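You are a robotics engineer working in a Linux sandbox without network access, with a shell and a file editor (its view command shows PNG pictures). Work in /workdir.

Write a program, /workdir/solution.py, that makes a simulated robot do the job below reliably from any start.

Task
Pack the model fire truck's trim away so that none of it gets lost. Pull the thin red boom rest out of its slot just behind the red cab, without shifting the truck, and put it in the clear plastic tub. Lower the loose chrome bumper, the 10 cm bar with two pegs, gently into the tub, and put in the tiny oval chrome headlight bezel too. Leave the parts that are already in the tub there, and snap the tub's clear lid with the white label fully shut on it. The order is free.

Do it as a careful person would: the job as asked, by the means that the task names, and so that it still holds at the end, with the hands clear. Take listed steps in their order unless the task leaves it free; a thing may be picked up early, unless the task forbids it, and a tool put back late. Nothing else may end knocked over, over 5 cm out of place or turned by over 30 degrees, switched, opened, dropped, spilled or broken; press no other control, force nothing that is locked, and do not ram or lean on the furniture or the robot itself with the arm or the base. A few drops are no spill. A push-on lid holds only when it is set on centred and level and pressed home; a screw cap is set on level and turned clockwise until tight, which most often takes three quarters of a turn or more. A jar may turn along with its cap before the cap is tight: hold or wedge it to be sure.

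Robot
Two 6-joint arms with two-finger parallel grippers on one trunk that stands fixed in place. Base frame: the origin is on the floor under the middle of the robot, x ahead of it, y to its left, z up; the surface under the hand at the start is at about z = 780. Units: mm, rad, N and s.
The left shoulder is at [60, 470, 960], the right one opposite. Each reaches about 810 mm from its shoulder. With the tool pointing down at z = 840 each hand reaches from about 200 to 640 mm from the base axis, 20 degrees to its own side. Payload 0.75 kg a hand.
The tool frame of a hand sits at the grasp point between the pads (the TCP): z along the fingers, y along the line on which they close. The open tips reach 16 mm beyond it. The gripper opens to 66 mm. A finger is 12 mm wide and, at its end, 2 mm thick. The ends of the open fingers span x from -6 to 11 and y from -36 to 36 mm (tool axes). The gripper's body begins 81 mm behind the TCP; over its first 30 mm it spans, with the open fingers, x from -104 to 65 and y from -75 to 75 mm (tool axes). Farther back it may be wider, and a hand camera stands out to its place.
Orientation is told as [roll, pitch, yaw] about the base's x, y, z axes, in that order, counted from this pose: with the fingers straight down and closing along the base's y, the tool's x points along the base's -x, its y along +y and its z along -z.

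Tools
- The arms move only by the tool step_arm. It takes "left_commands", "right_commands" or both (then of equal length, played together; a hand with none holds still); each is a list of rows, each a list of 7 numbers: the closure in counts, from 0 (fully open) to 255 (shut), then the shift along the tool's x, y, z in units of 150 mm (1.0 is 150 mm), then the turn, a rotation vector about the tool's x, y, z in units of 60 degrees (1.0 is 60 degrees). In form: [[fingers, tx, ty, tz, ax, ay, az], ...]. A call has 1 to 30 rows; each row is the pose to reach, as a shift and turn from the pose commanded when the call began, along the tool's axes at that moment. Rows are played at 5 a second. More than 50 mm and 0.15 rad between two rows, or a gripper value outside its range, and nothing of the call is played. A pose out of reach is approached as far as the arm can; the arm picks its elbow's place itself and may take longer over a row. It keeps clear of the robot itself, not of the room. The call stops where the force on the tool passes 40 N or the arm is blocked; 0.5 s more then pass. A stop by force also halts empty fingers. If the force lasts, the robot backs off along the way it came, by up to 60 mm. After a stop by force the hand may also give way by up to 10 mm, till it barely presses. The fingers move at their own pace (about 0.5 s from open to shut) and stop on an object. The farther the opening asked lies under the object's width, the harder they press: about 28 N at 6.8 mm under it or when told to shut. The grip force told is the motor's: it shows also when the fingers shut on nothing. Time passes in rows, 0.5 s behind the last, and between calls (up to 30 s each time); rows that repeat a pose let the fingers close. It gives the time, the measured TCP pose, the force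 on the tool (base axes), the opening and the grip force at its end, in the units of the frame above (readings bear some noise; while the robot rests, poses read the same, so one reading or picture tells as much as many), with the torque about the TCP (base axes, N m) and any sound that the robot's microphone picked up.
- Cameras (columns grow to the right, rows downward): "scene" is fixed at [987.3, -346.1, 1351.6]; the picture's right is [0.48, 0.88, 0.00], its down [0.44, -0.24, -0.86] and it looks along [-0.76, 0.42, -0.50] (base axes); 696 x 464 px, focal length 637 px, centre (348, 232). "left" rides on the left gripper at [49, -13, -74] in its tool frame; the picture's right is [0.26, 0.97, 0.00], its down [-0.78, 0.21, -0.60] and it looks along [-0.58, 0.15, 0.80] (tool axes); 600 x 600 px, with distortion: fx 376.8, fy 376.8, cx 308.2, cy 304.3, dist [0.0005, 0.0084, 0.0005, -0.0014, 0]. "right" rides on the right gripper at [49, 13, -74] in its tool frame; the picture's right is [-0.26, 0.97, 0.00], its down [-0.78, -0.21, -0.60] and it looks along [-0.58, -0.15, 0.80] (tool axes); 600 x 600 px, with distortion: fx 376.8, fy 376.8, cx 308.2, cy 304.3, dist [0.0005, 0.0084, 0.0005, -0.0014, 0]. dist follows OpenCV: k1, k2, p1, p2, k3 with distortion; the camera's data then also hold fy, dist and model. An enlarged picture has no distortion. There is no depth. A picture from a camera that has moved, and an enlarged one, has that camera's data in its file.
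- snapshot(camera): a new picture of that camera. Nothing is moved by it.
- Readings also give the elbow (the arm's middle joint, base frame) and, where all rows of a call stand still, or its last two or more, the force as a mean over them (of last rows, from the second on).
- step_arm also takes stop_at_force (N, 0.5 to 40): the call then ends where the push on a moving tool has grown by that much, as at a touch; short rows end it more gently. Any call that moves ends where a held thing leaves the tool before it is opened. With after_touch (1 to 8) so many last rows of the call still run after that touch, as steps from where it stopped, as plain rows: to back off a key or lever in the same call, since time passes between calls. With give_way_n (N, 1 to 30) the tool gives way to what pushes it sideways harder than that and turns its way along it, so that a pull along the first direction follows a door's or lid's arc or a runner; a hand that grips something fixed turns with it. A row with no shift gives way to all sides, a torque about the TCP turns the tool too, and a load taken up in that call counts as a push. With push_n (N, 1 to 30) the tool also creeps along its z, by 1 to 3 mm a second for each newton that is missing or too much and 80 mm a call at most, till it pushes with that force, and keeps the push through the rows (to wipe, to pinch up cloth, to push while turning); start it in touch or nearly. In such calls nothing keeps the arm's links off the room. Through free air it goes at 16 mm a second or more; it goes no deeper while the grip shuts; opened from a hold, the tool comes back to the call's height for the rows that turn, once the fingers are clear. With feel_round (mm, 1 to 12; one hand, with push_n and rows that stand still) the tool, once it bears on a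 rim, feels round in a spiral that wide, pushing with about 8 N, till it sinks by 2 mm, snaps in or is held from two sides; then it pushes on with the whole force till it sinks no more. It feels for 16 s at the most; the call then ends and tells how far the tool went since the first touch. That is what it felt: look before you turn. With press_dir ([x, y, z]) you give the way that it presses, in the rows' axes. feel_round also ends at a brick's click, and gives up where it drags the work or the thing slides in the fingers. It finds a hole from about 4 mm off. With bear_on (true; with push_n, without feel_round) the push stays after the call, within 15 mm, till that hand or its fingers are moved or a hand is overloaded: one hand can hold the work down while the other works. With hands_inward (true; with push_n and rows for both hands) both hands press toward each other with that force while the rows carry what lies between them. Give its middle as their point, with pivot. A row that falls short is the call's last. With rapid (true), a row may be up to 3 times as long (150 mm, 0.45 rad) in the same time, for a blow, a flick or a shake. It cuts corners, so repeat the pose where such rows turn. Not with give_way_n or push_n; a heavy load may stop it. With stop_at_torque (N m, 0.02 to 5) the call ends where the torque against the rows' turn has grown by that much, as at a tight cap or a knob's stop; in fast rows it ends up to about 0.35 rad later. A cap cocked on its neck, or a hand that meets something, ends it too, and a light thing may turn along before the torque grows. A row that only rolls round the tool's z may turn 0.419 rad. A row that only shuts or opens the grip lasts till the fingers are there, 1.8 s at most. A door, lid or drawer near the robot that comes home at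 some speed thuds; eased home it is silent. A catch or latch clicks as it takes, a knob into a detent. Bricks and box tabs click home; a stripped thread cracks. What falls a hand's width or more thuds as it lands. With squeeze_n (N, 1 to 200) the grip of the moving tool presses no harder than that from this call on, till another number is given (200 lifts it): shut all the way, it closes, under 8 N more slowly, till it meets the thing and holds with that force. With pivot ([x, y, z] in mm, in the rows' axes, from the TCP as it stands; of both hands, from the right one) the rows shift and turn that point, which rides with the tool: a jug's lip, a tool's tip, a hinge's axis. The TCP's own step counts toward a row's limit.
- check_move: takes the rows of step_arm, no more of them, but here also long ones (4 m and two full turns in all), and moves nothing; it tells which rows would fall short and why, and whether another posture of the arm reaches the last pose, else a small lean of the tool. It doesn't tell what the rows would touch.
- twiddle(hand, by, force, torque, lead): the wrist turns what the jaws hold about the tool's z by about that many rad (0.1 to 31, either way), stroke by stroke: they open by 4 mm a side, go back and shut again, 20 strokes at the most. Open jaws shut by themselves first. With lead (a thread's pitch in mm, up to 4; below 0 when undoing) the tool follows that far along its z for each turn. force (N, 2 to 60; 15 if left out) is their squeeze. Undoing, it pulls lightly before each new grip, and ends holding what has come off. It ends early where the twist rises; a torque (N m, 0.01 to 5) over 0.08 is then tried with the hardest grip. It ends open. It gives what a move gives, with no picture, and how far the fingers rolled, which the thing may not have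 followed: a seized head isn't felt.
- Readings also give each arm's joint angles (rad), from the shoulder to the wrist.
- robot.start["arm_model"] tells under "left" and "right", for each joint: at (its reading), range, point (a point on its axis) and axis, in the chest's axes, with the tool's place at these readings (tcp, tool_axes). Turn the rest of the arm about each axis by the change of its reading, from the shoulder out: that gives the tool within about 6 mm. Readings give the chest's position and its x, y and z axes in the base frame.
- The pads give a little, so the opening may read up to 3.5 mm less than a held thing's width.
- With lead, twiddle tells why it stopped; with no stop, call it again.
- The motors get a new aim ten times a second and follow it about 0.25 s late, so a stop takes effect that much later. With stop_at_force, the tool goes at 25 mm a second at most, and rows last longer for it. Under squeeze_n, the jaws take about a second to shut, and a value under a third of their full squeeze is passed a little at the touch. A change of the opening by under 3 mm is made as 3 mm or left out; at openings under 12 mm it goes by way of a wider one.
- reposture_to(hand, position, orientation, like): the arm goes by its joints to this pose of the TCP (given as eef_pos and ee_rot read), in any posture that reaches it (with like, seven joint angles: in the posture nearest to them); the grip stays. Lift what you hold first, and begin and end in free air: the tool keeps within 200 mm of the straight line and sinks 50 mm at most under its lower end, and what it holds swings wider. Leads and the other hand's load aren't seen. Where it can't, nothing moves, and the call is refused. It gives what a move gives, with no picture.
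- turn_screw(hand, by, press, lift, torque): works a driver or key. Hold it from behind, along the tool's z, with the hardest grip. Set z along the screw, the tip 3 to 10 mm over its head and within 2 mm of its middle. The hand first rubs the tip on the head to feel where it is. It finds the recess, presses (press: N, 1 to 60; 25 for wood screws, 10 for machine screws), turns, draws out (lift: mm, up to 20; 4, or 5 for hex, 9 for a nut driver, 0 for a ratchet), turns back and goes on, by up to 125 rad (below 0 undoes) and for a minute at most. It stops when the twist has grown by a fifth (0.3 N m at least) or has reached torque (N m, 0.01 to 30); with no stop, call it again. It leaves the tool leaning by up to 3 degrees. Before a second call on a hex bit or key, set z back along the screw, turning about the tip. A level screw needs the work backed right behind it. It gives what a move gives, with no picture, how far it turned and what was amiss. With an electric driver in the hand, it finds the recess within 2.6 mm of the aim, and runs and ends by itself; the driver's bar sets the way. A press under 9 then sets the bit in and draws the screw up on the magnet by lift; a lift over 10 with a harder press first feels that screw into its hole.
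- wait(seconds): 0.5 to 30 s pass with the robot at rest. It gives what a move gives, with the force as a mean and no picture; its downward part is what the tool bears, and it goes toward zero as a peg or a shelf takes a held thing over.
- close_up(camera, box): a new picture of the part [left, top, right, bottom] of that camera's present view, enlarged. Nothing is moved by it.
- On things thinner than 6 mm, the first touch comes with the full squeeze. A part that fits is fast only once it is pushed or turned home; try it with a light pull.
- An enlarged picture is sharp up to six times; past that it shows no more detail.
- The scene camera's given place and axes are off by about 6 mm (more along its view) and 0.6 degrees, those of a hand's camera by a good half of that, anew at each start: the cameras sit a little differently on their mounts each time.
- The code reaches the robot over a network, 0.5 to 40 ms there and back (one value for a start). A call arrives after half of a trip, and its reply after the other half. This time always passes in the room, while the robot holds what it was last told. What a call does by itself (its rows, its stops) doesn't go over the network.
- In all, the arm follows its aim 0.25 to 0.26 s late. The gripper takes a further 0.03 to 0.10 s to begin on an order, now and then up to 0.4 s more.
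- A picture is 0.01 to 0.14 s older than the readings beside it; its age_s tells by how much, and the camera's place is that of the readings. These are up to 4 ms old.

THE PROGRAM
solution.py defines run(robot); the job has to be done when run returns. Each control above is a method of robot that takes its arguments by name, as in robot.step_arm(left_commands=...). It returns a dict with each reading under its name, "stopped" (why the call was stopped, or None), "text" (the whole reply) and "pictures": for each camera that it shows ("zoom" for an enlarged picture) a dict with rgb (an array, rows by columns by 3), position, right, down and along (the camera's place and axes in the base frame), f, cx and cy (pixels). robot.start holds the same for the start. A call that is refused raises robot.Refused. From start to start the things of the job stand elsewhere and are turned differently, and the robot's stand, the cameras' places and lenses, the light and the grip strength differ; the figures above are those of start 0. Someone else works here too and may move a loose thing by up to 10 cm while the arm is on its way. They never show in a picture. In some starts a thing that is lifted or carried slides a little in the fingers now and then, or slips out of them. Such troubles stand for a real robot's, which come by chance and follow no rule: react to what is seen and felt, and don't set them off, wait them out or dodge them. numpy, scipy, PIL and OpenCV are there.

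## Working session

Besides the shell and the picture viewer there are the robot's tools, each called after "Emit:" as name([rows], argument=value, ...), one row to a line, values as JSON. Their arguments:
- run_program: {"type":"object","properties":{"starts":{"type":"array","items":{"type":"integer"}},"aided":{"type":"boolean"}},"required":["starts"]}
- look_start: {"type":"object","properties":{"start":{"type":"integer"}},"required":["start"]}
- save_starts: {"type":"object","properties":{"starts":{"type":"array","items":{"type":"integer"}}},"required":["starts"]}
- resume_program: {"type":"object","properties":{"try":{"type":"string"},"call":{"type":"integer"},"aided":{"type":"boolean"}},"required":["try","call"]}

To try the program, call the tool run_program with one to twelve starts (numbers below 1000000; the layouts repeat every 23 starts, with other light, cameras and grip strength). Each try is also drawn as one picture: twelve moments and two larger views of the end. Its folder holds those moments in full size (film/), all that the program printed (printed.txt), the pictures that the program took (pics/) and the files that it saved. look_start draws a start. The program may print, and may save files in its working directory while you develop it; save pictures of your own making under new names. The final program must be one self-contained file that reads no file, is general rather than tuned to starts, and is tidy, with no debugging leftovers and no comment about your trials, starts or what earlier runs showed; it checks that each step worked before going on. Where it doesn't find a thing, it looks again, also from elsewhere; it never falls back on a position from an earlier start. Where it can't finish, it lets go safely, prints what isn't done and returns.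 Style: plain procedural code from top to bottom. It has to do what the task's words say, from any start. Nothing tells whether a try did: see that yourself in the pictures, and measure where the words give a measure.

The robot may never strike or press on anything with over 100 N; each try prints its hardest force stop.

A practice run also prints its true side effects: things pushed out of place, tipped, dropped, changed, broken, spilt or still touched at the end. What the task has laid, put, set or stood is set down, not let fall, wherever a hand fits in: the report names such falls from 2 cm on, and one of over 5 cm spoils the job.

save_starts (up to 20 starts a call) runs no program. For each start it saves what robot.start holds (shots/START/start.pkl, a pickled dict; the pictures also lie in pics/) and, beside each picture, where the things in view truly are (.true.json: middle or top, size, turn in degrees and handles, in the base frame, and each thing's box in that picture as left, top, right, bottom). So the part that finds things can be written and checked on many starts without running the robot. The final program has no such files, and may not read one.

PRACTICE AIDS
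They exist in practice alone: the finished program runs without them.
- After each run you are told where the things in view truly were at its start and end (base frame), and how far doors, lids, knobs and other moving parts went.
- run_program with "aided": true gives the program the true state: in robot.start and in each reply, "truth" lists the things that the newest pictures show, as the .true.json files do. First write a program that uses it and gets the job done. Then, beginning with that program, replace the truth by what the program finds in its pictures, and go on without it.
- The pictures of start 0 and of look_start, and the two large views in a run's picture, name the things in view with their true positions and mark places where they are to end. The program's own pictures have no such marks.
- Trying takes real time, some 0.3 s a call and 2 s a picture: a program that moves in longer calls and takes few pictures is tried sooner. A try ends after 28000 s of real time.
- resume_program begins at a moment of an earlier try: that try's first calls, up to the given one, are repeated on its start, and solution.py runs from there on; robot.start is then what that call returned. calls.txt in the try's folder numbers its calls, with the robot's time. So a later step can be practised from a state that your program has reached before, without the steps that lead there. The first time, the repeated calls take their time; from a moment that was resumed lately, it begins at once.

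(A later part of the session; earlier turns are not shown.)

```bash
cd /workdir; cat > dev/mont.py <<'E'
import sys,cv2,numpy as np
def mont(files,out,cols,w):
    ims=[]
    for f in files:
        im=cv2.imread(f) if isinstance(f,str) else f
        im=cv2.resize(im,(w,int(im.shape[0]*w/im.shape[1])),interpolation=cv2.INTER_AREA)
        ims.append(im)
    h=max(i.shape[0] for i in ims)
    ims=[np.pad(i,((0,h-i.shape[0]),(0,0),(0,0))) for i in ims]
    while len(ims)%cols: ims.append(ims[0]*0)
    cv2.imwrite(out,np.vstack([np.hstack(ims[i:i+cols]) for i in range(0,len(ims),cols)]))
if __name__=='__main__':
    mont(sys.argv[4:],sys.argv[1],int(sys.argv[2]),int(sys.argv[3]))
E
python3 dev/mont.py dev/m1.png 3 600 $(for i in 0 1 2 3 4 5 6 7 8 9 10 11; do echo shots/$i/pics/000_scene.png; done); python3 dev/mont.py dev/m2.png 3 600 $(for i in 12 13 14 15 16 17 18 19 20 21 22 23; do echo shots/$i/pics/000_scene.png; done)
```

```text
(no output)
```

View /workdir/dev/m1.png

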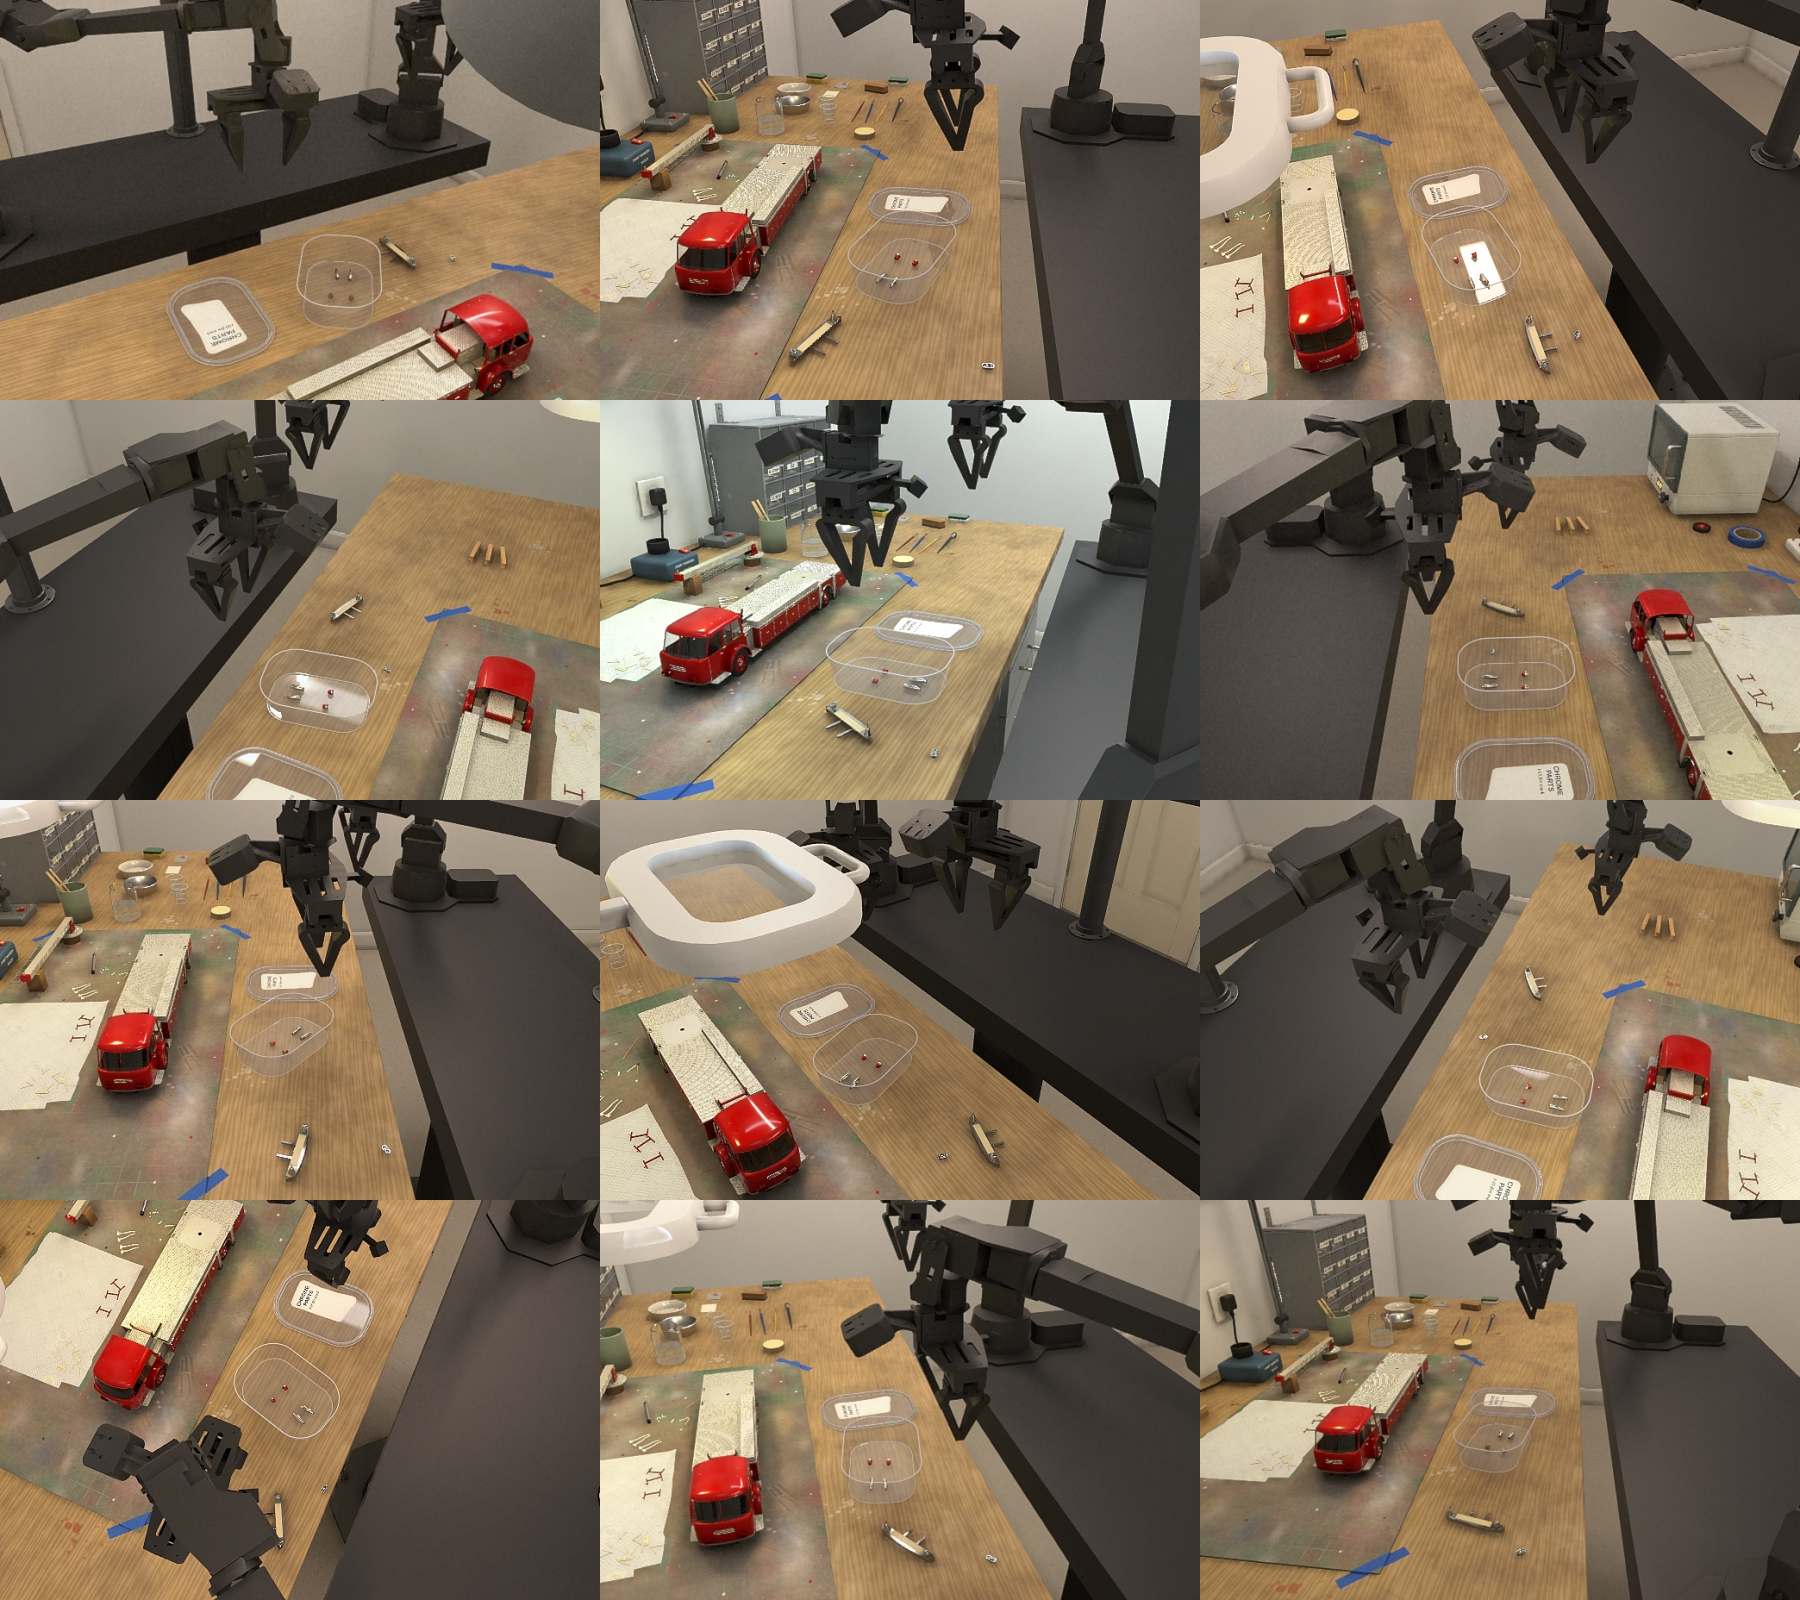

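```bash
cd /workdir; cat > dev/lib0.py <<'E'
import numpy as np, cv2, pickle, json
from scipy.spatial.transform import Rotation as Rot
R0=np.diag([-1.,1.,-1.])
def rot_of(rpy): return Rot.from_euler('xyz',rpy).as_matrix()@R0
def proj(pic,P):
    d=np.asarray(P,float)-pic['position']
    z=d@pic['along']
    return np.stack([pic['cx']+pic['f']*(d@pic['right'])/z, pic['cy']+pic['f']*(d@pic['down'])/z],-1)
class Arm:
    def __init__(s,robot,hand):
        s.r=robot; s.h=hand; s.last=robot.start
        s.p=np.array(robot.start[hand+'_eef_pos']); s.R=rot_of(robot.start[hand+'_ee_rot']); s.g=0
    def go(s,p,R=None,g=None,step=40,hold=0,**kw):
        R=s.R if R is None else R
        g=s.g if g is None else g
        d=s.R.T@(np.array(p,float)-s.p); w=Rot.from_matrix(s.R.T@R).as_rotvec()
        n=int(max(1,np.ceil(np.linalg.norm(d)/step),np.ceil(np.linalg.norm(w)/0.14)))
        rows=[[g,*(d*k/n/150),*(w*k/n/(np.pi/3))] for k in range(1,n+1)]
        rows+= [rows[-1]]*hold
        rep=s.r.step_arm(**{s.h+'_commands':[[float(x) for x in r] for r in rows]},**kw)
        s.p=np.array(p,float); s.R=R; s.g=g; s.last=rep
        return rep
E
cat > solution.py <<'E'
exec(open('/workdir/dev/lib0.py').read())
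def run(robot):
    print([m for m in dir(robot) if not m.startswith('_')])
    L=Arm(robot,'left'); R=Arm(robot,'right')
    th={t['name']:t for t in robot.start['truth']} if isinstance(robot.start['truth'],list) else None
    print(type(robot.start['truth']))
    def zoom(cam,P,half):
        pic=robot.snapshot(camera=cam)['pictures'][cam]
        u=proj(pic,P)
        r=robot.close_up(camera=cam,box=[int(u[0]-half),int(u[1]-half),int(u[0]+half),int(u[1]+half)])
        print({k:(v if k!='rgb' else v.shape) for k,v in r['pictures']['zoom'].items()})
    zoom('scene',th['tub lid']['centre'],65)
    zoom('scene',th['boom rest']['centre'],50)
    zoom('scene',th['parts tub']['centre'],65)
    r=R.go([400,-150,900],R0); print(r['text'], list(r['pictures']))
    r=R.go([380,-216,830],R0); print(r['text'], list(r['pictures']))
    zoom('right',[380,-216,783],60)
    r=R.go([400,-250,1000],R0)
    r=L.go([376,179,900],R0); print(r['text'])
    zoom('left',th['chrome bumper']['centre'],120)
    r=L.go([433,264,850],R0); print(r['text'])
    zoom('left',th['headlight bezel']['centre'],50)
    r=L.go([500,150,1000],R0); print(r['text'])
    r=L.go([600,50,950],R0); print(r['text'])
    zoom('left',th['boom rest']['centre'],100)
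E

```

```text
(no output)
```

Emit:
run_program(starts=[0], aided=true)

```text
start 0: the program ran to its end; ended at 10 s after 21 calls; force stops 0; side effects: none; picture: runs/004_start0/film.png
truly, at the start (base frame, mm): boom rest middle [638.0, 53.0, 854.0], turned -89.0 degrees; parts tub middle [414.0, 41.0, 805.0], turned -124.0 degrees; chrome bumper middle [376.0, 179.0, 792.0], turned -89.0 degrees; headlight bezel middle [433.0, 264.0, 782.0], turned -26.0 degrees; roof beacon middle [419.0, 23.0, 786.0], turned -128.0 degrees; tub lid middle [380.0, -150.0, 783.0], turned -90.0 degrees; model extinguisher middle [376.0, 61.0, 785.0], turned -118.0 degrees; roof beacon middle [439.0, 48.0, 786.0], turned -128.0 degrees; model extinguisher middle [389.0, 78.0, 785.0], turned -128.0 degrees; model fire truck middle [640.0, -49.0, 824.0], turned -89.0 degrees; rear left wheel middle [608.0, -175.0, 804.0], turned to -0.0 degrees (shut 0.0, open 360.0); front left wheel middle [595.0, 104.0, 804.0], turned to -0.0 degrees (shut 0.0, open 360.0); truck cab middle [637.0, 128.0, 841.0], turned -89.0 degrees; front right wheel middle [679.0, 106.0, 804.0], turned to -0.0 degrees (shut 0.0, open 360.0)
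truly, at the end (base frame, mm): boom rest middle [638.0, 53.0, 854.0], turned -89.0 degrees; parts tub middle [414.0, 41.0, 805.0], turned -124.0 degrees; chrome bumper middle [376.0, 179.0, 792.0], turned -89.0 degrees; headlight bezel middle [433.0, 264.0, 782.0], turned -26.0 degrees; truck cab middle [637.0, 128.0, 841.0], turned -89.0 degrees; front left wheel middle [595.0, 104.0, 804.0], turned to -0.0 degrees (shut 0.0, open 360.0); tub lid middle [380.0, -150.0, 783.0], turned -90.0 degrees; roof beacon middle [439.0, 48.0, 786.0], turned -128.0 degrees; model extinguisher middle [389.0, 78.0, 785.0], turned -128.0 degrees; roof beacon middle [419.0, 23.0, 786.0], turned -128.0 degrees; front right wheel middle [679.0, 106.0, 804.0], turned to -0.0 degrees (shut 0.0, open 360.0); model extinguisher middle [376.0, 61.0, 785.0], turned -118.0 degrees; model fire truck middle [640.0, -49.0, 824.0], turned -89.0 degrees; rear left wheel middle [608.0, -175.0, 804.0], turned to -0.0 degrees (shut 0.0, open 360.0); mirror stay middle [770.0, 146.0, 785.0], turned -90.0 degrees; mirror stay middle [767.0, 116.0, 785.0], turned -90.0 degrees
truly, parts that move: rear left wheel turns from 0 (shut) to 360 (open) degrees: -0 at the start, -0 to -0 on the way, -0 at the end; front left wheel turns from 0 (shut) to 360 (open) degrees: -0 at the start, -0 to -0 on the way, -0 at the end; front right wheel turns from 0 (shut) to 360 (open) degrees: -0 at the start, -0 to -0 on the way, -0 at the end
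6.3]
right_moment: [0.15, -0.4, 0.01]
right_grip_width: 66.0
right_grasp_force: 0.1
right_joint angles: [0.571, 0.18, 0.0, 1.573, 0.009, 1.408, 0.571]
right_elbow: [153.9, -409.0, 1244.9]
left joints allow a turn about the tool's z of: [3.491, -2.443]
chest position: [0.0, -0.1, 960.1]
chest axes: [[1.0, 0.0, 0.0], [0.0, 1.0, 0.0], [0.0, 0.0, 1.0]]
{'position': array([384.7, 247.9, 929.5]), 'right': array([-0.2552,  0.9669, -0.0033]), 'down': array([0.7725, 0.2059, 0.6007]), 'along': array([ 0.5815,  0.1508, -0.7995]), 'f': 2259.0, 'cx': 240.8, 'cy': 1027.4, 'age_s': 0.124, 'rgb': (600, 600, 3)}
time_s: 8.9
left_eef_pos: [498.6, 153.0, 998.4]
left_ee_rot: [0.007, 0.005, 0.0]
left_wrist_force: [-21.2, 15.6, -7.7]
left_moment: [-0.08, -0.11, -0.04]
left_grip_width: 66.0
left_grasp_force: 0.2
left_joint angles: [0.627, 0.754, 0.0, 0.614, -0.002, 1.782, 0.625]
left_elbow: [262.1, 323.9, 1137.9]
right_eef_pos: [398.9, -250.6, 991.2]
right_ee_rot: [-0.002, 0.019, -0.002]
right_wrist_force: [1.8, 1.5, -6.1]
right_moment: [0.11, -0.35, -0.03]
right_grip_width: 66.0
right_grasp_force: 0.0
right_joint angles: [0.571, 0.18, 0.0, 1.573, 0.009, 1.408, 0.571]
right_elbow: [153.9, -409.0, 1244.9]
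left joints allow a turn about the tool's z of: [3.665, -2.269]
chest position: [0.0, -0.1, 960.1]
chest axes: [[1.0, 0.0, 0.0], [0.0, 1.0, 0.0], [0.0, 0.0, 1.0]]
time_s: 9.8
left_eef_pos: [509.8, 141.3, 991.5]
left_ee_rot: [0.009, 0.009, 0.0]
left_wrist_force: [-7.3, 5.2, -0.4]
left_moment: [-0.13, -0.14, -0.03]
left_grip_width: 66.0
left_grasp_force: 0.0
left_joint angles: [0.632, 0.963, 0.0, 0.237, -0.002, 1.955, 0.63]
left_elbow: [286.1, 303.8, 1083.1]
left hand out of reach, approached as far as the arm can: row 1 (row 1: the arm is stretched; short by 22.0 mm and 0.0 rad)
right_eef_pos: [399.0, -250.6, 991.4]
right_ee_rot: [-0.002, 0.019, -0.002]
right_wrist_force: [2.1, 3.1, -5.1]
right_moment: [0.1, -0.28, -0.03]
right_grip_width: 66.0
right_grasp_force: 0.0
right_joint angles: [0.571, 0.178, 0.0, 1.571, 0.009, 1.408, 0.571]
right_elbow: [154.0, -409.9, 1244.9]
left joints allow a turn about the tool's z of: [3.665, -2.269]
chest position: [0.0, -0.1, 960.1]
chest axes: [[1.0, 0.0, 0.0], [0.0, 1.0, 0.0], [0.0, 0.0, 1.0]]
{'position': array([ 461.5,  127. , 1063.9]), 'right': array([-0.2559,  0.9665,  0.0195]), 'down': array([0.7872, 0.1966, 0.5846]), 'along': array([ 0.5613,  0.1649, -0.8111]), 'f': 1130.9, 'cx': 823.1, 'cy': 304.0, 'age_s': 0.097, 'rgb': (600, 600, 3)}
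```

```bash
cd /workdir; ls runs/004_start0 runs/004_start0/pics runs/004_start0/film; cat runs/004_start0/calls.txt | cut -c1-200; head -60 runs/004_start0/printed.txt; python3 dev/mont.py dev/m1.png 3 600 runs/004_start0/pics/*zoom*.png
```

```text
runs/004_start0:
calls.txt
film
film.png
pics
printed.txt
solution.py

runs/004_start0/film:
00_0s.png
01_0s.png
02_0s.png
03_0s.png
04_0s.png
05_0s.png
06_0s.png
07_0s.png
08_6s.png
09_6s.png
10_10s.png
11_10s.png

runs/004_start0/pics:
000_left.json
000_left.png
000_right.json
000_right.png
000_scene.json
000_scene.png
001_scene.json
001_scene.png
002_zoom.json
002_zoom.png
003_scene.json
003_scene.png
004_zoom.json
004_zoom.png
005_scene.json
005_scene.png
006_zoom.json
006_zoom.png
009_right.json
009_right.png
010_zoom.json
010_zoom.png
014_left.json
014_left.png
015_zoom.json
015_zoom.png
017_left.json
017_left.png
018_zoom.json
018_zoom.png
021_left.json
021_left.png
022_zoom.json
022_zoom.png
1 0.1 s snapshot
2 0.1 s close_up
3 0.1 s snapshot
4 0.2 s close_up
5 0.2 s snapshot
6 0.3 s close_up
7 1.6 s step_arm
8 2.8 s step_arm
9 2.8 s snapshot
10 2.8 s close_up
11 4.4 s step_arm
12 6.1 s step_arm
13 6.1 s snapshot
14 6.2 s close_up
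15 7.3 s step_arm
16 7.3 s snapshot
17 7.4 s close_up
18 8.9 s step_arm
19 9.8 s step_arm
20 9.8 s snapshot
21 9.8 s close_up
['Refused', 'start']
<class 'list'>
{'position': array([ 987.3, -346.1, 1351.6]), 'right': array([0.4823, 0.876 , 0.    ]), 'down': array([ 0.4413, -0.243 , -0.8638]), 'along': array([-0.7567,  0.4166, -0.5038]), 'f': 2275.1, 'cx': 683.5, 'cy': -249.8, 'age_s': 0.108, 'rgb': (464, 696, 3)}
{'position': array([ 987.3, -346.1, 1351.6]), 'right': array([0.4823, 0.876 , 0.    ]), 'down': array([ 0.4413, -0.243 , -0.8638]), 'along': array([-0.7567,  0.4166, -0.5038]), 'f': 2957.6, 'cx': -436.2, 'cy': -542.9, 'age_s': 0.121, 'rgb': (464, 696, 3)}
{'position': array([ 987.3, -346.1, 1351.6]), 'right': array([0.4823, 0.876 , 0.    ]), 'down': array([ 0.4413, -0.243 , -0.8638]), 'along': array([-0.7567,  0.4166, -0.5038]), 'f': 2275.1, 'cx': 187.4, 'cy': -92.8, 'age_s': 0.101, 'rgb': (464, 696, 3)}
time_s: 1.6
left_eef_pos: [344.0, 238.8, 1098.0]
left_ee_rot: [0.007, 0.007, -0.002]
left_wrist_force: [1.5, -0.6, 2.2]
left_moment: [-0.04, 0.09, -0.04]
left_grip_width: 66.0
left_grasp_force: 0.1
left_joint angles: [0.684, 0.038, 0.0, 1.398, -0.002, 1.716, 0.681]
left_elbow: [114.9, 424.8, 1257.0]
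right_eef_pos: [398.4, -149.1, 892.8]
right_ee_rot: [-0.014, 0.021, -0.004]
right_wrist_force: [13.6, 13.4, -1.6]
right_moment: [-0.18, 0.34, -0.06]
right_grip_width: 66.0
right_grasp_force: 0.0
right_joint angles: [0.756, 0.478, 0.0, 1.457, 0.005, 1.232, 0.757]
right_elbow: [198.9, -338.9, 1198.9]
right joints allow a turn about the tool's z of: [2.269, -3.665]
chest position: [0.0, -0.1, 960.1]
chest axes: [[1.0, 0.0, 0.0], [0.0, 1.0, 0.0], [0.0, 0.0, 1.0]] []
time_s: 2.8
left_eef_pos: [344.0, 238.8, 1097.9]
left_ee_rot: [0.007, 0.007, -0.002]
left_wrist_force: [0.1, 0.1, 0.5]
left_moment: [-0.08, 0.09, -0.04]
left_grip_width: 66.0
left_grasp_force: 0.1
left_joint angles: [0.684, 0.038, 0.0, 1.398, -0.002, 1.716, 0.681]
left_elbow: [114.9, 424.8, 1257.0]
right_eef_pos: [378.7, -214.7, 823.0]
right_ee_rot: [-0.01, 0.019, -0.002]
right_wrist_force: [11.8, 10.7, -4.9]
right_moment: [-0.26, 0.26, -0.02]
right_grip_width: 66.0
right_grasp_force: 0.1
right_joint angles: [0.672, 0.424, 0.0, 1.817, 0.007, 0.923, 0.67]
right_elbow: [199.0, -359.0, 1209.1]
right joints allow a turn about the tool's z of: [2.269, -3.665]
chest position: [0.0, -0.1, 960.1]
chest axes: [[1.0, 0.0, 0.0], [0.0, 1.0, 0.0], [0.0, 0.0, 1.0]] []
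{'position': array([ 330.9, -202.1,  898. ]), 'right': array([ 0.2582,  0.9659, -0.0158]), 'down': array([ 0.7878, -0.201 ,  0.5822]), 'along': array([ 0.5592, -0.1628, -0.8129]), 'f': 1882.0, 'cx': 290.6, 'cy': 691.1, 'age_s': 0.1, 'rgb': (600, 600, 3)}
time_s: 6.1
left_eef_pos: [379.0, 179.4, 907.6]
left_ee_rot: [-0.004, -0.007, 0.002]
left_wrist_force: [2.6, -0.9, 5.8]
left_moment: [0.15, 0.34, 0.01]
left_grip_width: 66.0
left_grasp_force: 0.1
left_joint angles: [0.74, 0.332, 0.0, 1.639, -0.002, 1.164, 0.742]
left_elbow: [174.0, 366.0, 1224.0]
right_eef_pos: [398.4, -250.4, 990.1]
right_ee_rot: [-0.004, 0.021, -0.002]
right_wrist_force: [0.2, 1.6, -6.9]
right_moment: [0.14, -0.42, -0.06]
right_grip_width: 66.0
```

View /workdir/dev/m1.png

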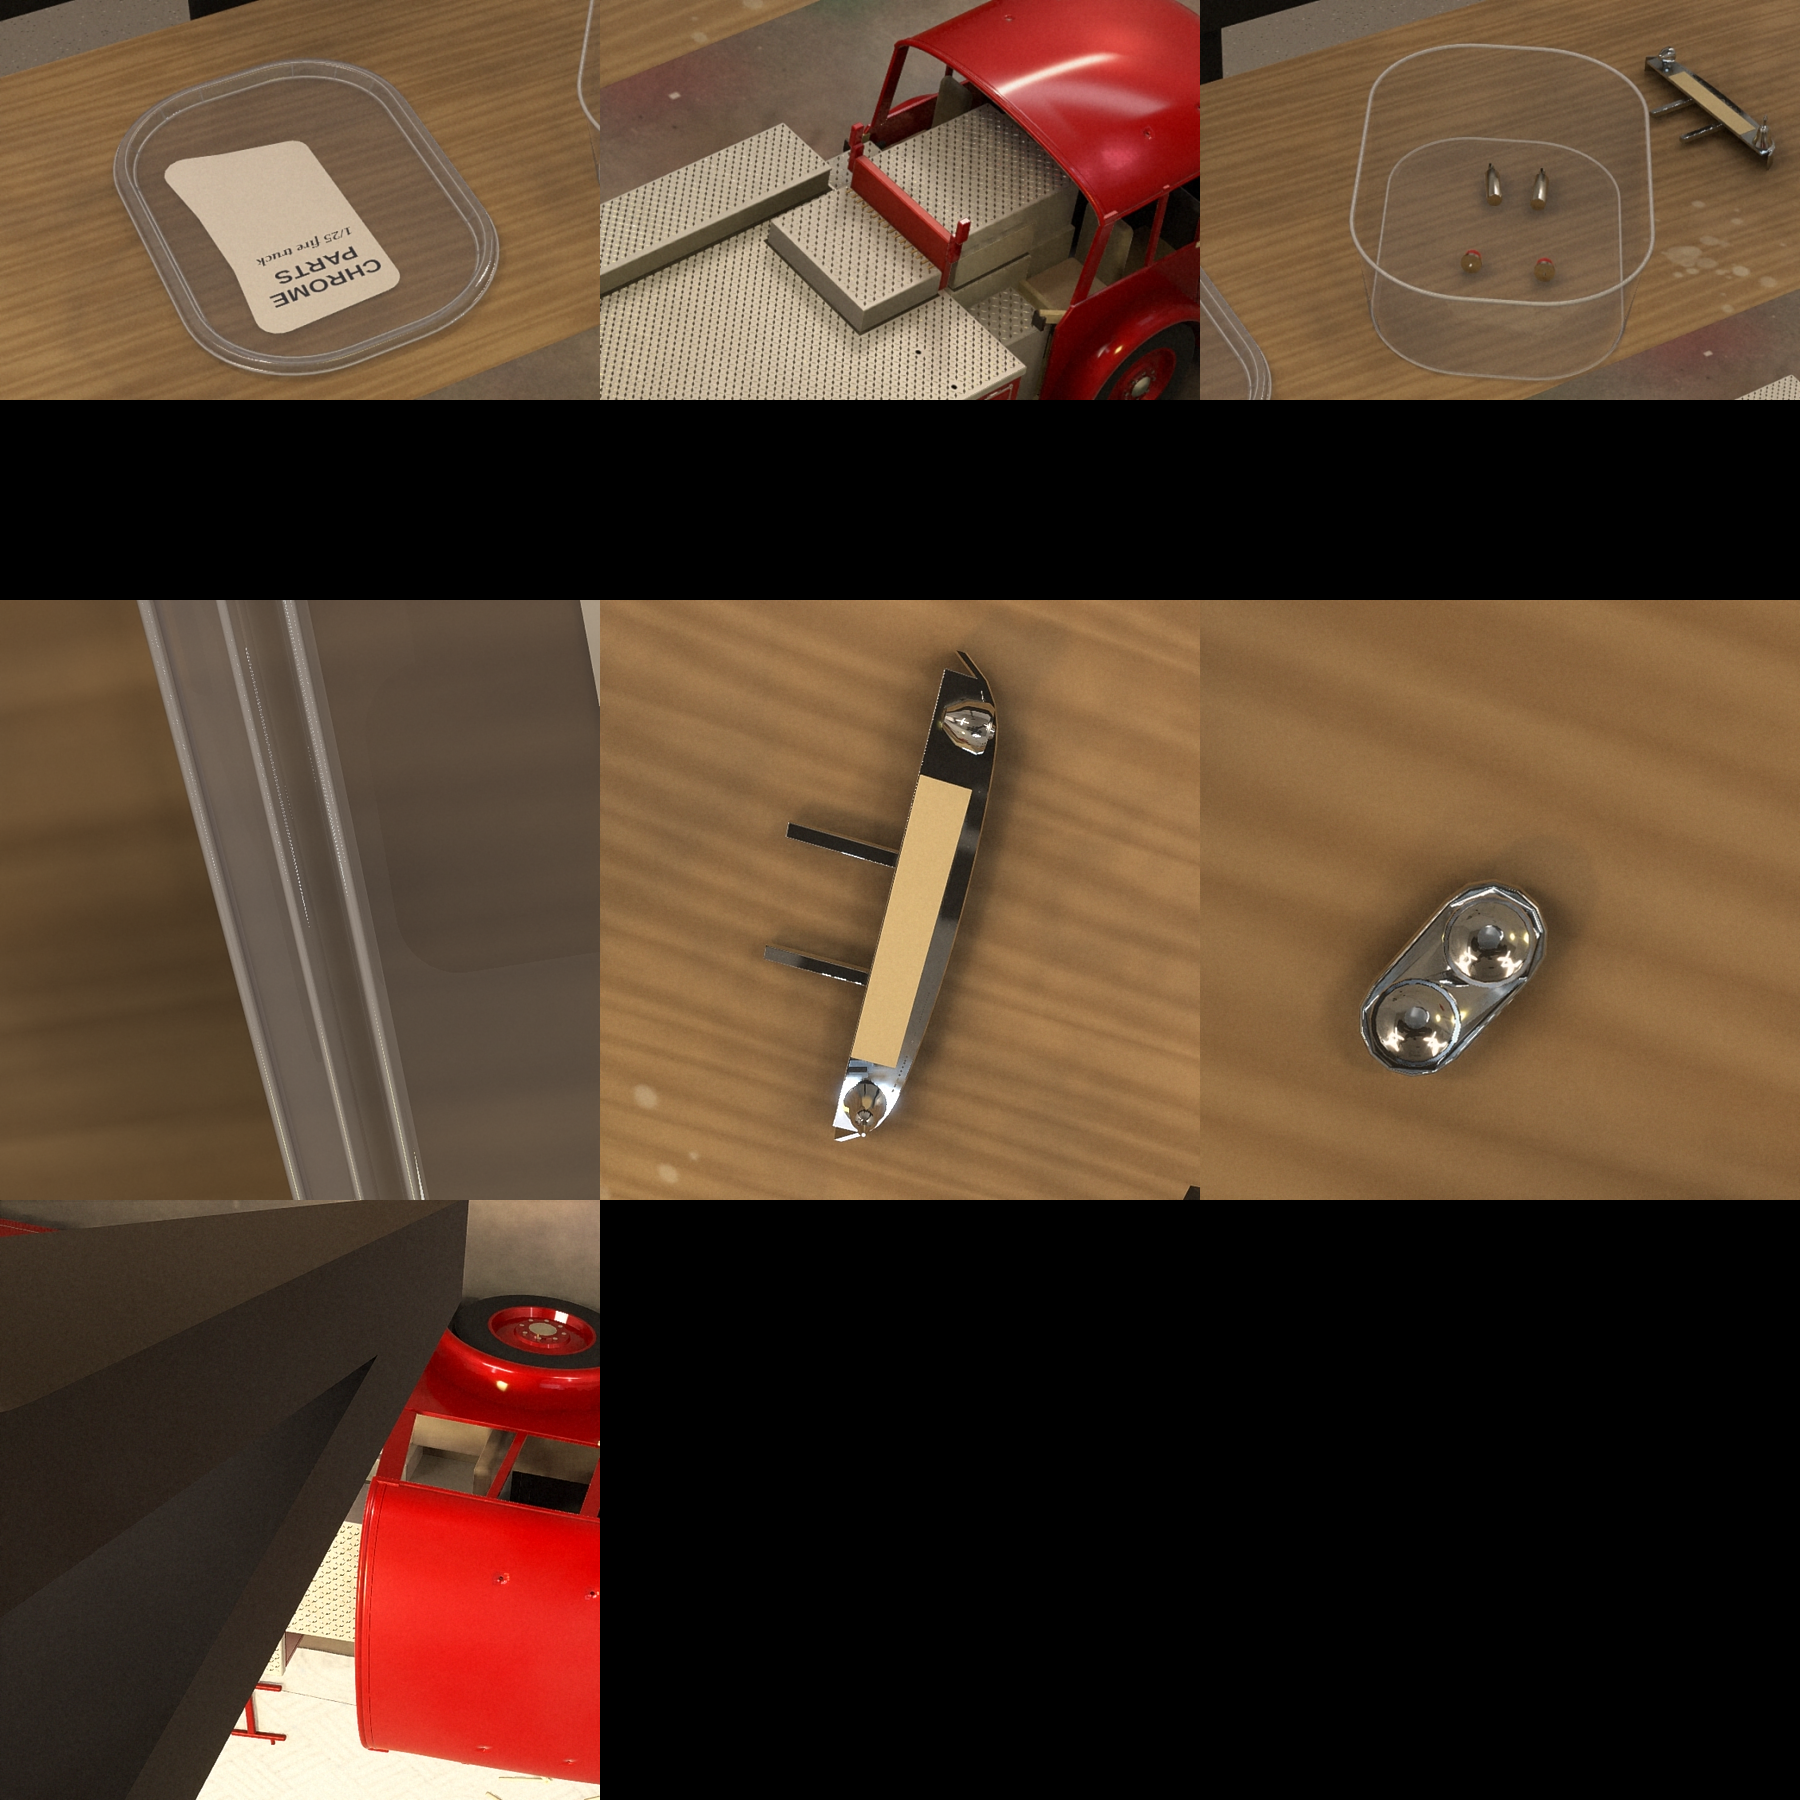

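```bash
cd /workdir; cat >> dev/lib0.py <<'E'
def Rz(a): return Rot.from_euler('z',a,degrees=True).as_matrix()
def Ry(a): return Rot.from_euler('y',a,degrees=True).as_matrix()
def Rx(a): return Rot.from_euler('x',a,degrees=True).as_matrix()
LOG=[]
def keep(tag,rep):
    rep=dict(rep); rep['tag']=tag; LOG.append(rep); return rep
def dump(): pickle.dump(LOG,open('log.pkl','wb'))
E
cat > solution.py <<'E'
exec(open('/workdir/dev/lib0.py').read())
def run(robot):
    L=Arm(robot,'left'); R=Arm(robot,'right')
    keep('start',robot.start)
    L.go([300,330,1080],R0)
    def snap(cam,tag):
        r=robot.snapshot(camera=cam); 
        r.update({k:v for k,v in (R if cam=='right' else L).last.items() if k not in r})
        keep(tag,r); return r['pictures'][cam]
    for p,M in [([330,-100,1000],R0),([380,-100,950],Ry(20)@R0),([380,-150,900],Ry(20)@R0),([380,-150,900],Rz(45)@Ry(20)@R0),([380,-150,900],Rz(90)@Ry(20)@R0),([380,-150,900],Rz(-45)@Ry(20)@R0),([380,-150,900],Rz(-90)@Ry(20)@R0),
       ([380,-150,900],R0),([440,-150,860],R0),([400,-30,920],R0),([380,-30,920],Rz(60)@R0),([380,-60,900],Rz(90)@R0),([300,-220,830],Rz(90)@Ry(-30)@R0),([380,-250,830],Rz(90)@Ry(-30)@R0)]:
        R.go(p,M,hold=2); pic=snap('right',str(p))
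    u=proj(pic,[380+80,-190,783]); 
    u=proj(pic,[380,-216,783]);
    keep('z',robot.close_up(camera='right',box=[int(u[0]-50),int(u[1]-50),int(u[0]+50),int(u[1]+50)]))
    R.go([380,-250,950],R0)
    dump()
E

```

```text
(no output)
```

Emit:
run_program(starts=[5,18], aided=true)

```text
start 5: the program ran to its end; ended at 35 s after 31 calls; force stops 0; side effects: none; picture: runs/005_start5/film.png
truly, at the start (base frame, mm): boom rest middle [638.0, 54.0, 854.0], turned -89.0 degrees; parts tub middle [380.0, 30.0, 805.0], turned -90.0 degrees; chrome bumper middle [372.0, 248.0, 792.0], turned 58.0 degrees; headlight bezel middle [345.0, 115.0, 782.0], turned 84.0 degrees; roof beacon middle [397.0, 50.0, 786.0], turned -94.0 degrees; model extinguisher middle [339.0, 47.0, 785.0], turned -94.0 degrees; model extinguisher middle [337.0, 25.0, 785.0], turned -84.0 degrees; roof beacon middle [395.0, 18.0, 786.0], turned -94.0 degrees; tub lid middle [380.0, -150.0, 783.0], turned -90.0 degrees; truck cab middle [637.0, 128.0, 841.0], turned -89.0 degrees; front left wheel middle [595.0, 104.0, 804.0], turned to -0.0 degrees (shut 0.0, open 360.0); model fire truck middle [640.0, -49.0, 824.0], turned -89.0 degrees; rear left wheel middle [608.0, -175.0, 804.0], turned to -0.0 degrees (shut 0.0, open 360.0); mirror head middle [752.0, 130.0, 785.0], turned -90.0 degrees
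truly, at the end (base frame, mm): boom rest middle [638.0, 54.0, 854.0], turned -89.0 degrees; parts tub middle [380.0, 30.0, 805.0], turned -90.0 degrees; chrome bumper middle [372.0, 248.0, 792.0], turned 58.0 degrees; headlight bezel middle [345.0, 115.0, 782.0], turned 84.0 degrees; tub lid middle [380.0, -150.0, 783.0], turned -90.0 degrees; rear left wheel middle [608.0, -175.0, 804.0], turned to -0.0 degrees (shut 0.0, open 360.0); roof beacon middle [395.0, 18.0, 786.0], turned -94.0 degrees; model extinguisher middle [337.0, 25.0, 785.0], turned -84.0 degrees; wax tin middle [555.0, -480.0, 787.0], turned -90.0 degrees; model extinguisher middle [339.0, 47.0, 785.0], turned -94.0 degrees; roof beacon middle [397.0, 50.0, 786.0], turned -94.0 degrees; model fire truck middle [640.0, -49.0, 824.0], turned -89.0 degrees; front left wheel middle [595.0, 104.0, 804.0], turned to -0.0 degrees (shut 0.0, open 360.0); clothes peg leg middle [520.0, 590.0, 790.0], turned to -0.0 degrees (shut 0.0, open 14.0)
truly, parts that move: front left wheel turns from 0 (shut) to 360 (open) degrees: -0 at the start, -0 to -0 on the way, -0 at the end; rear left wheel turns from 0 (shut) to 360 (open) degrees: -0 at the start, -0 to -0 on the way, -0 at the end; clothes peg leg turns from 0 (shut) to 14 (open) degrees: -0 at the start, -0 to -0 on the way, -0 at the end

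start 18: the program ran to its end; ended at 34 s after 31 calls; force stops 0; side effects: none; picture: runs/005_start18/film.png
truly, at the start (base frame, mm): boom rest middle [638.0, 53.0, 854.0], turned -89.0 degrees; parts tub middle [380.0, 30.0, 805.0], turned -90.0 degrees; chrome bumper middle [396.0, 166.0, 792.0], turned -134.0 degrees; headlight bezel middle [256.0, 174.0, 782.0], turned 154.0 degrees; model extinguisher middle [337.0, 25.0, 785.0], turned -84.0 degrees; tub lid middle [380.0, -150.0, 783.0], turned -90.0 degrees; model extinguisher middle [339.0, 47.0, 785.0], turned -94.0 degrees; roof beacon middle [395.0, 18.0, 786.0], turned -94.0 degrees; roof beacon middle [397.0, 50.0, 786.0], turned -94.0 degrees; magnifier head middle [652.0, 268.0, 1254.0], turned to -0.0 degrees (shut -15.0, open 60.0); rear left wheel middle [608.0, -175.0, 804.0], turned to -0.0 degrees (shut 0.0, open 360.0); model fire truck middle [640.0, -49.0, 824.0], turned -89.0 degrees
truly, at the end (base frame, mm): boom rest middle [638.0, 53.0, 854.0], turned -89.0 degrees; parts tub middle [380.0, 30.0, 805.0], turned -90.0 degrees; chrome bumper middle [396.0, 166.0, 792.0], turned -134.0 degrees; headlight bezel middle [256.0, 174.0, 782.0], turned 154.0 degrees; tub lid middle [380.0, -150.0, 783.0], turned -90.0 degrees; rear left wheel middle [608.0, -175.0, 804.0], turned to -0.0 degrees (shut 0.0, open 360.0); roof beacon middle [395.0, 18.0, 786.0], turned -94.0 degrees; model extinguisher middle [337.0, 25.0, 785.0], turned -84.0 degrees; wax tin middle [555.0, -480.0, 787.0], turned -90.0 degrees; model extinguisher middle [339.0, 47.0, 785.0], turned -94.0 degrees; roof beacon middle [397.0, 50.0, 786.0], turned -94.0 degrees; model fire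 truck middle [640.0, -49.0, 824.0], turned -89.0 degrees; putty stick middle [726.0, -186.0, 784.0], turned -90.0 degrees; magnifier head middle [652.0, 268.0, 1254.0], turned to -0.0 degrees (shut -15.0, open 60.0); front left wheel middle [595.0, 104.0, 804.0], turned to -0.0 degrees (shut 0.0, open 360.0)
truly, parts that move: magnifier head turns from -15 (shut) to 60 (open) degrees: -0 at the start, -0 to -0 on the way, -0 at the end; rear left wheel turns from 0 (shut) to 360 (open) degrees: -0 at the start, -0 to -0 on the way, -0 at the end; front left wheel turns from 0 (shut) to 360 (open) degrees: -0 at the start, -0 to -0 on the way, -0 at the end; clothes peg leg turns from 0 (shut) to 14 (open) degrees: -0 at the start, -0 to -0 on the way, -0 at the end
```

```bash
cd /workdir; ls runs/005_start5; python3 dev/mont.py dev/m1.png 4 450 $(ls runs/005_start5/pics/*_right.png runs/005_start5/pics/*zoom.png)
```

```text
calls.txt
film
film.png
log.pkl
pics
printed.txt
solution.py
```

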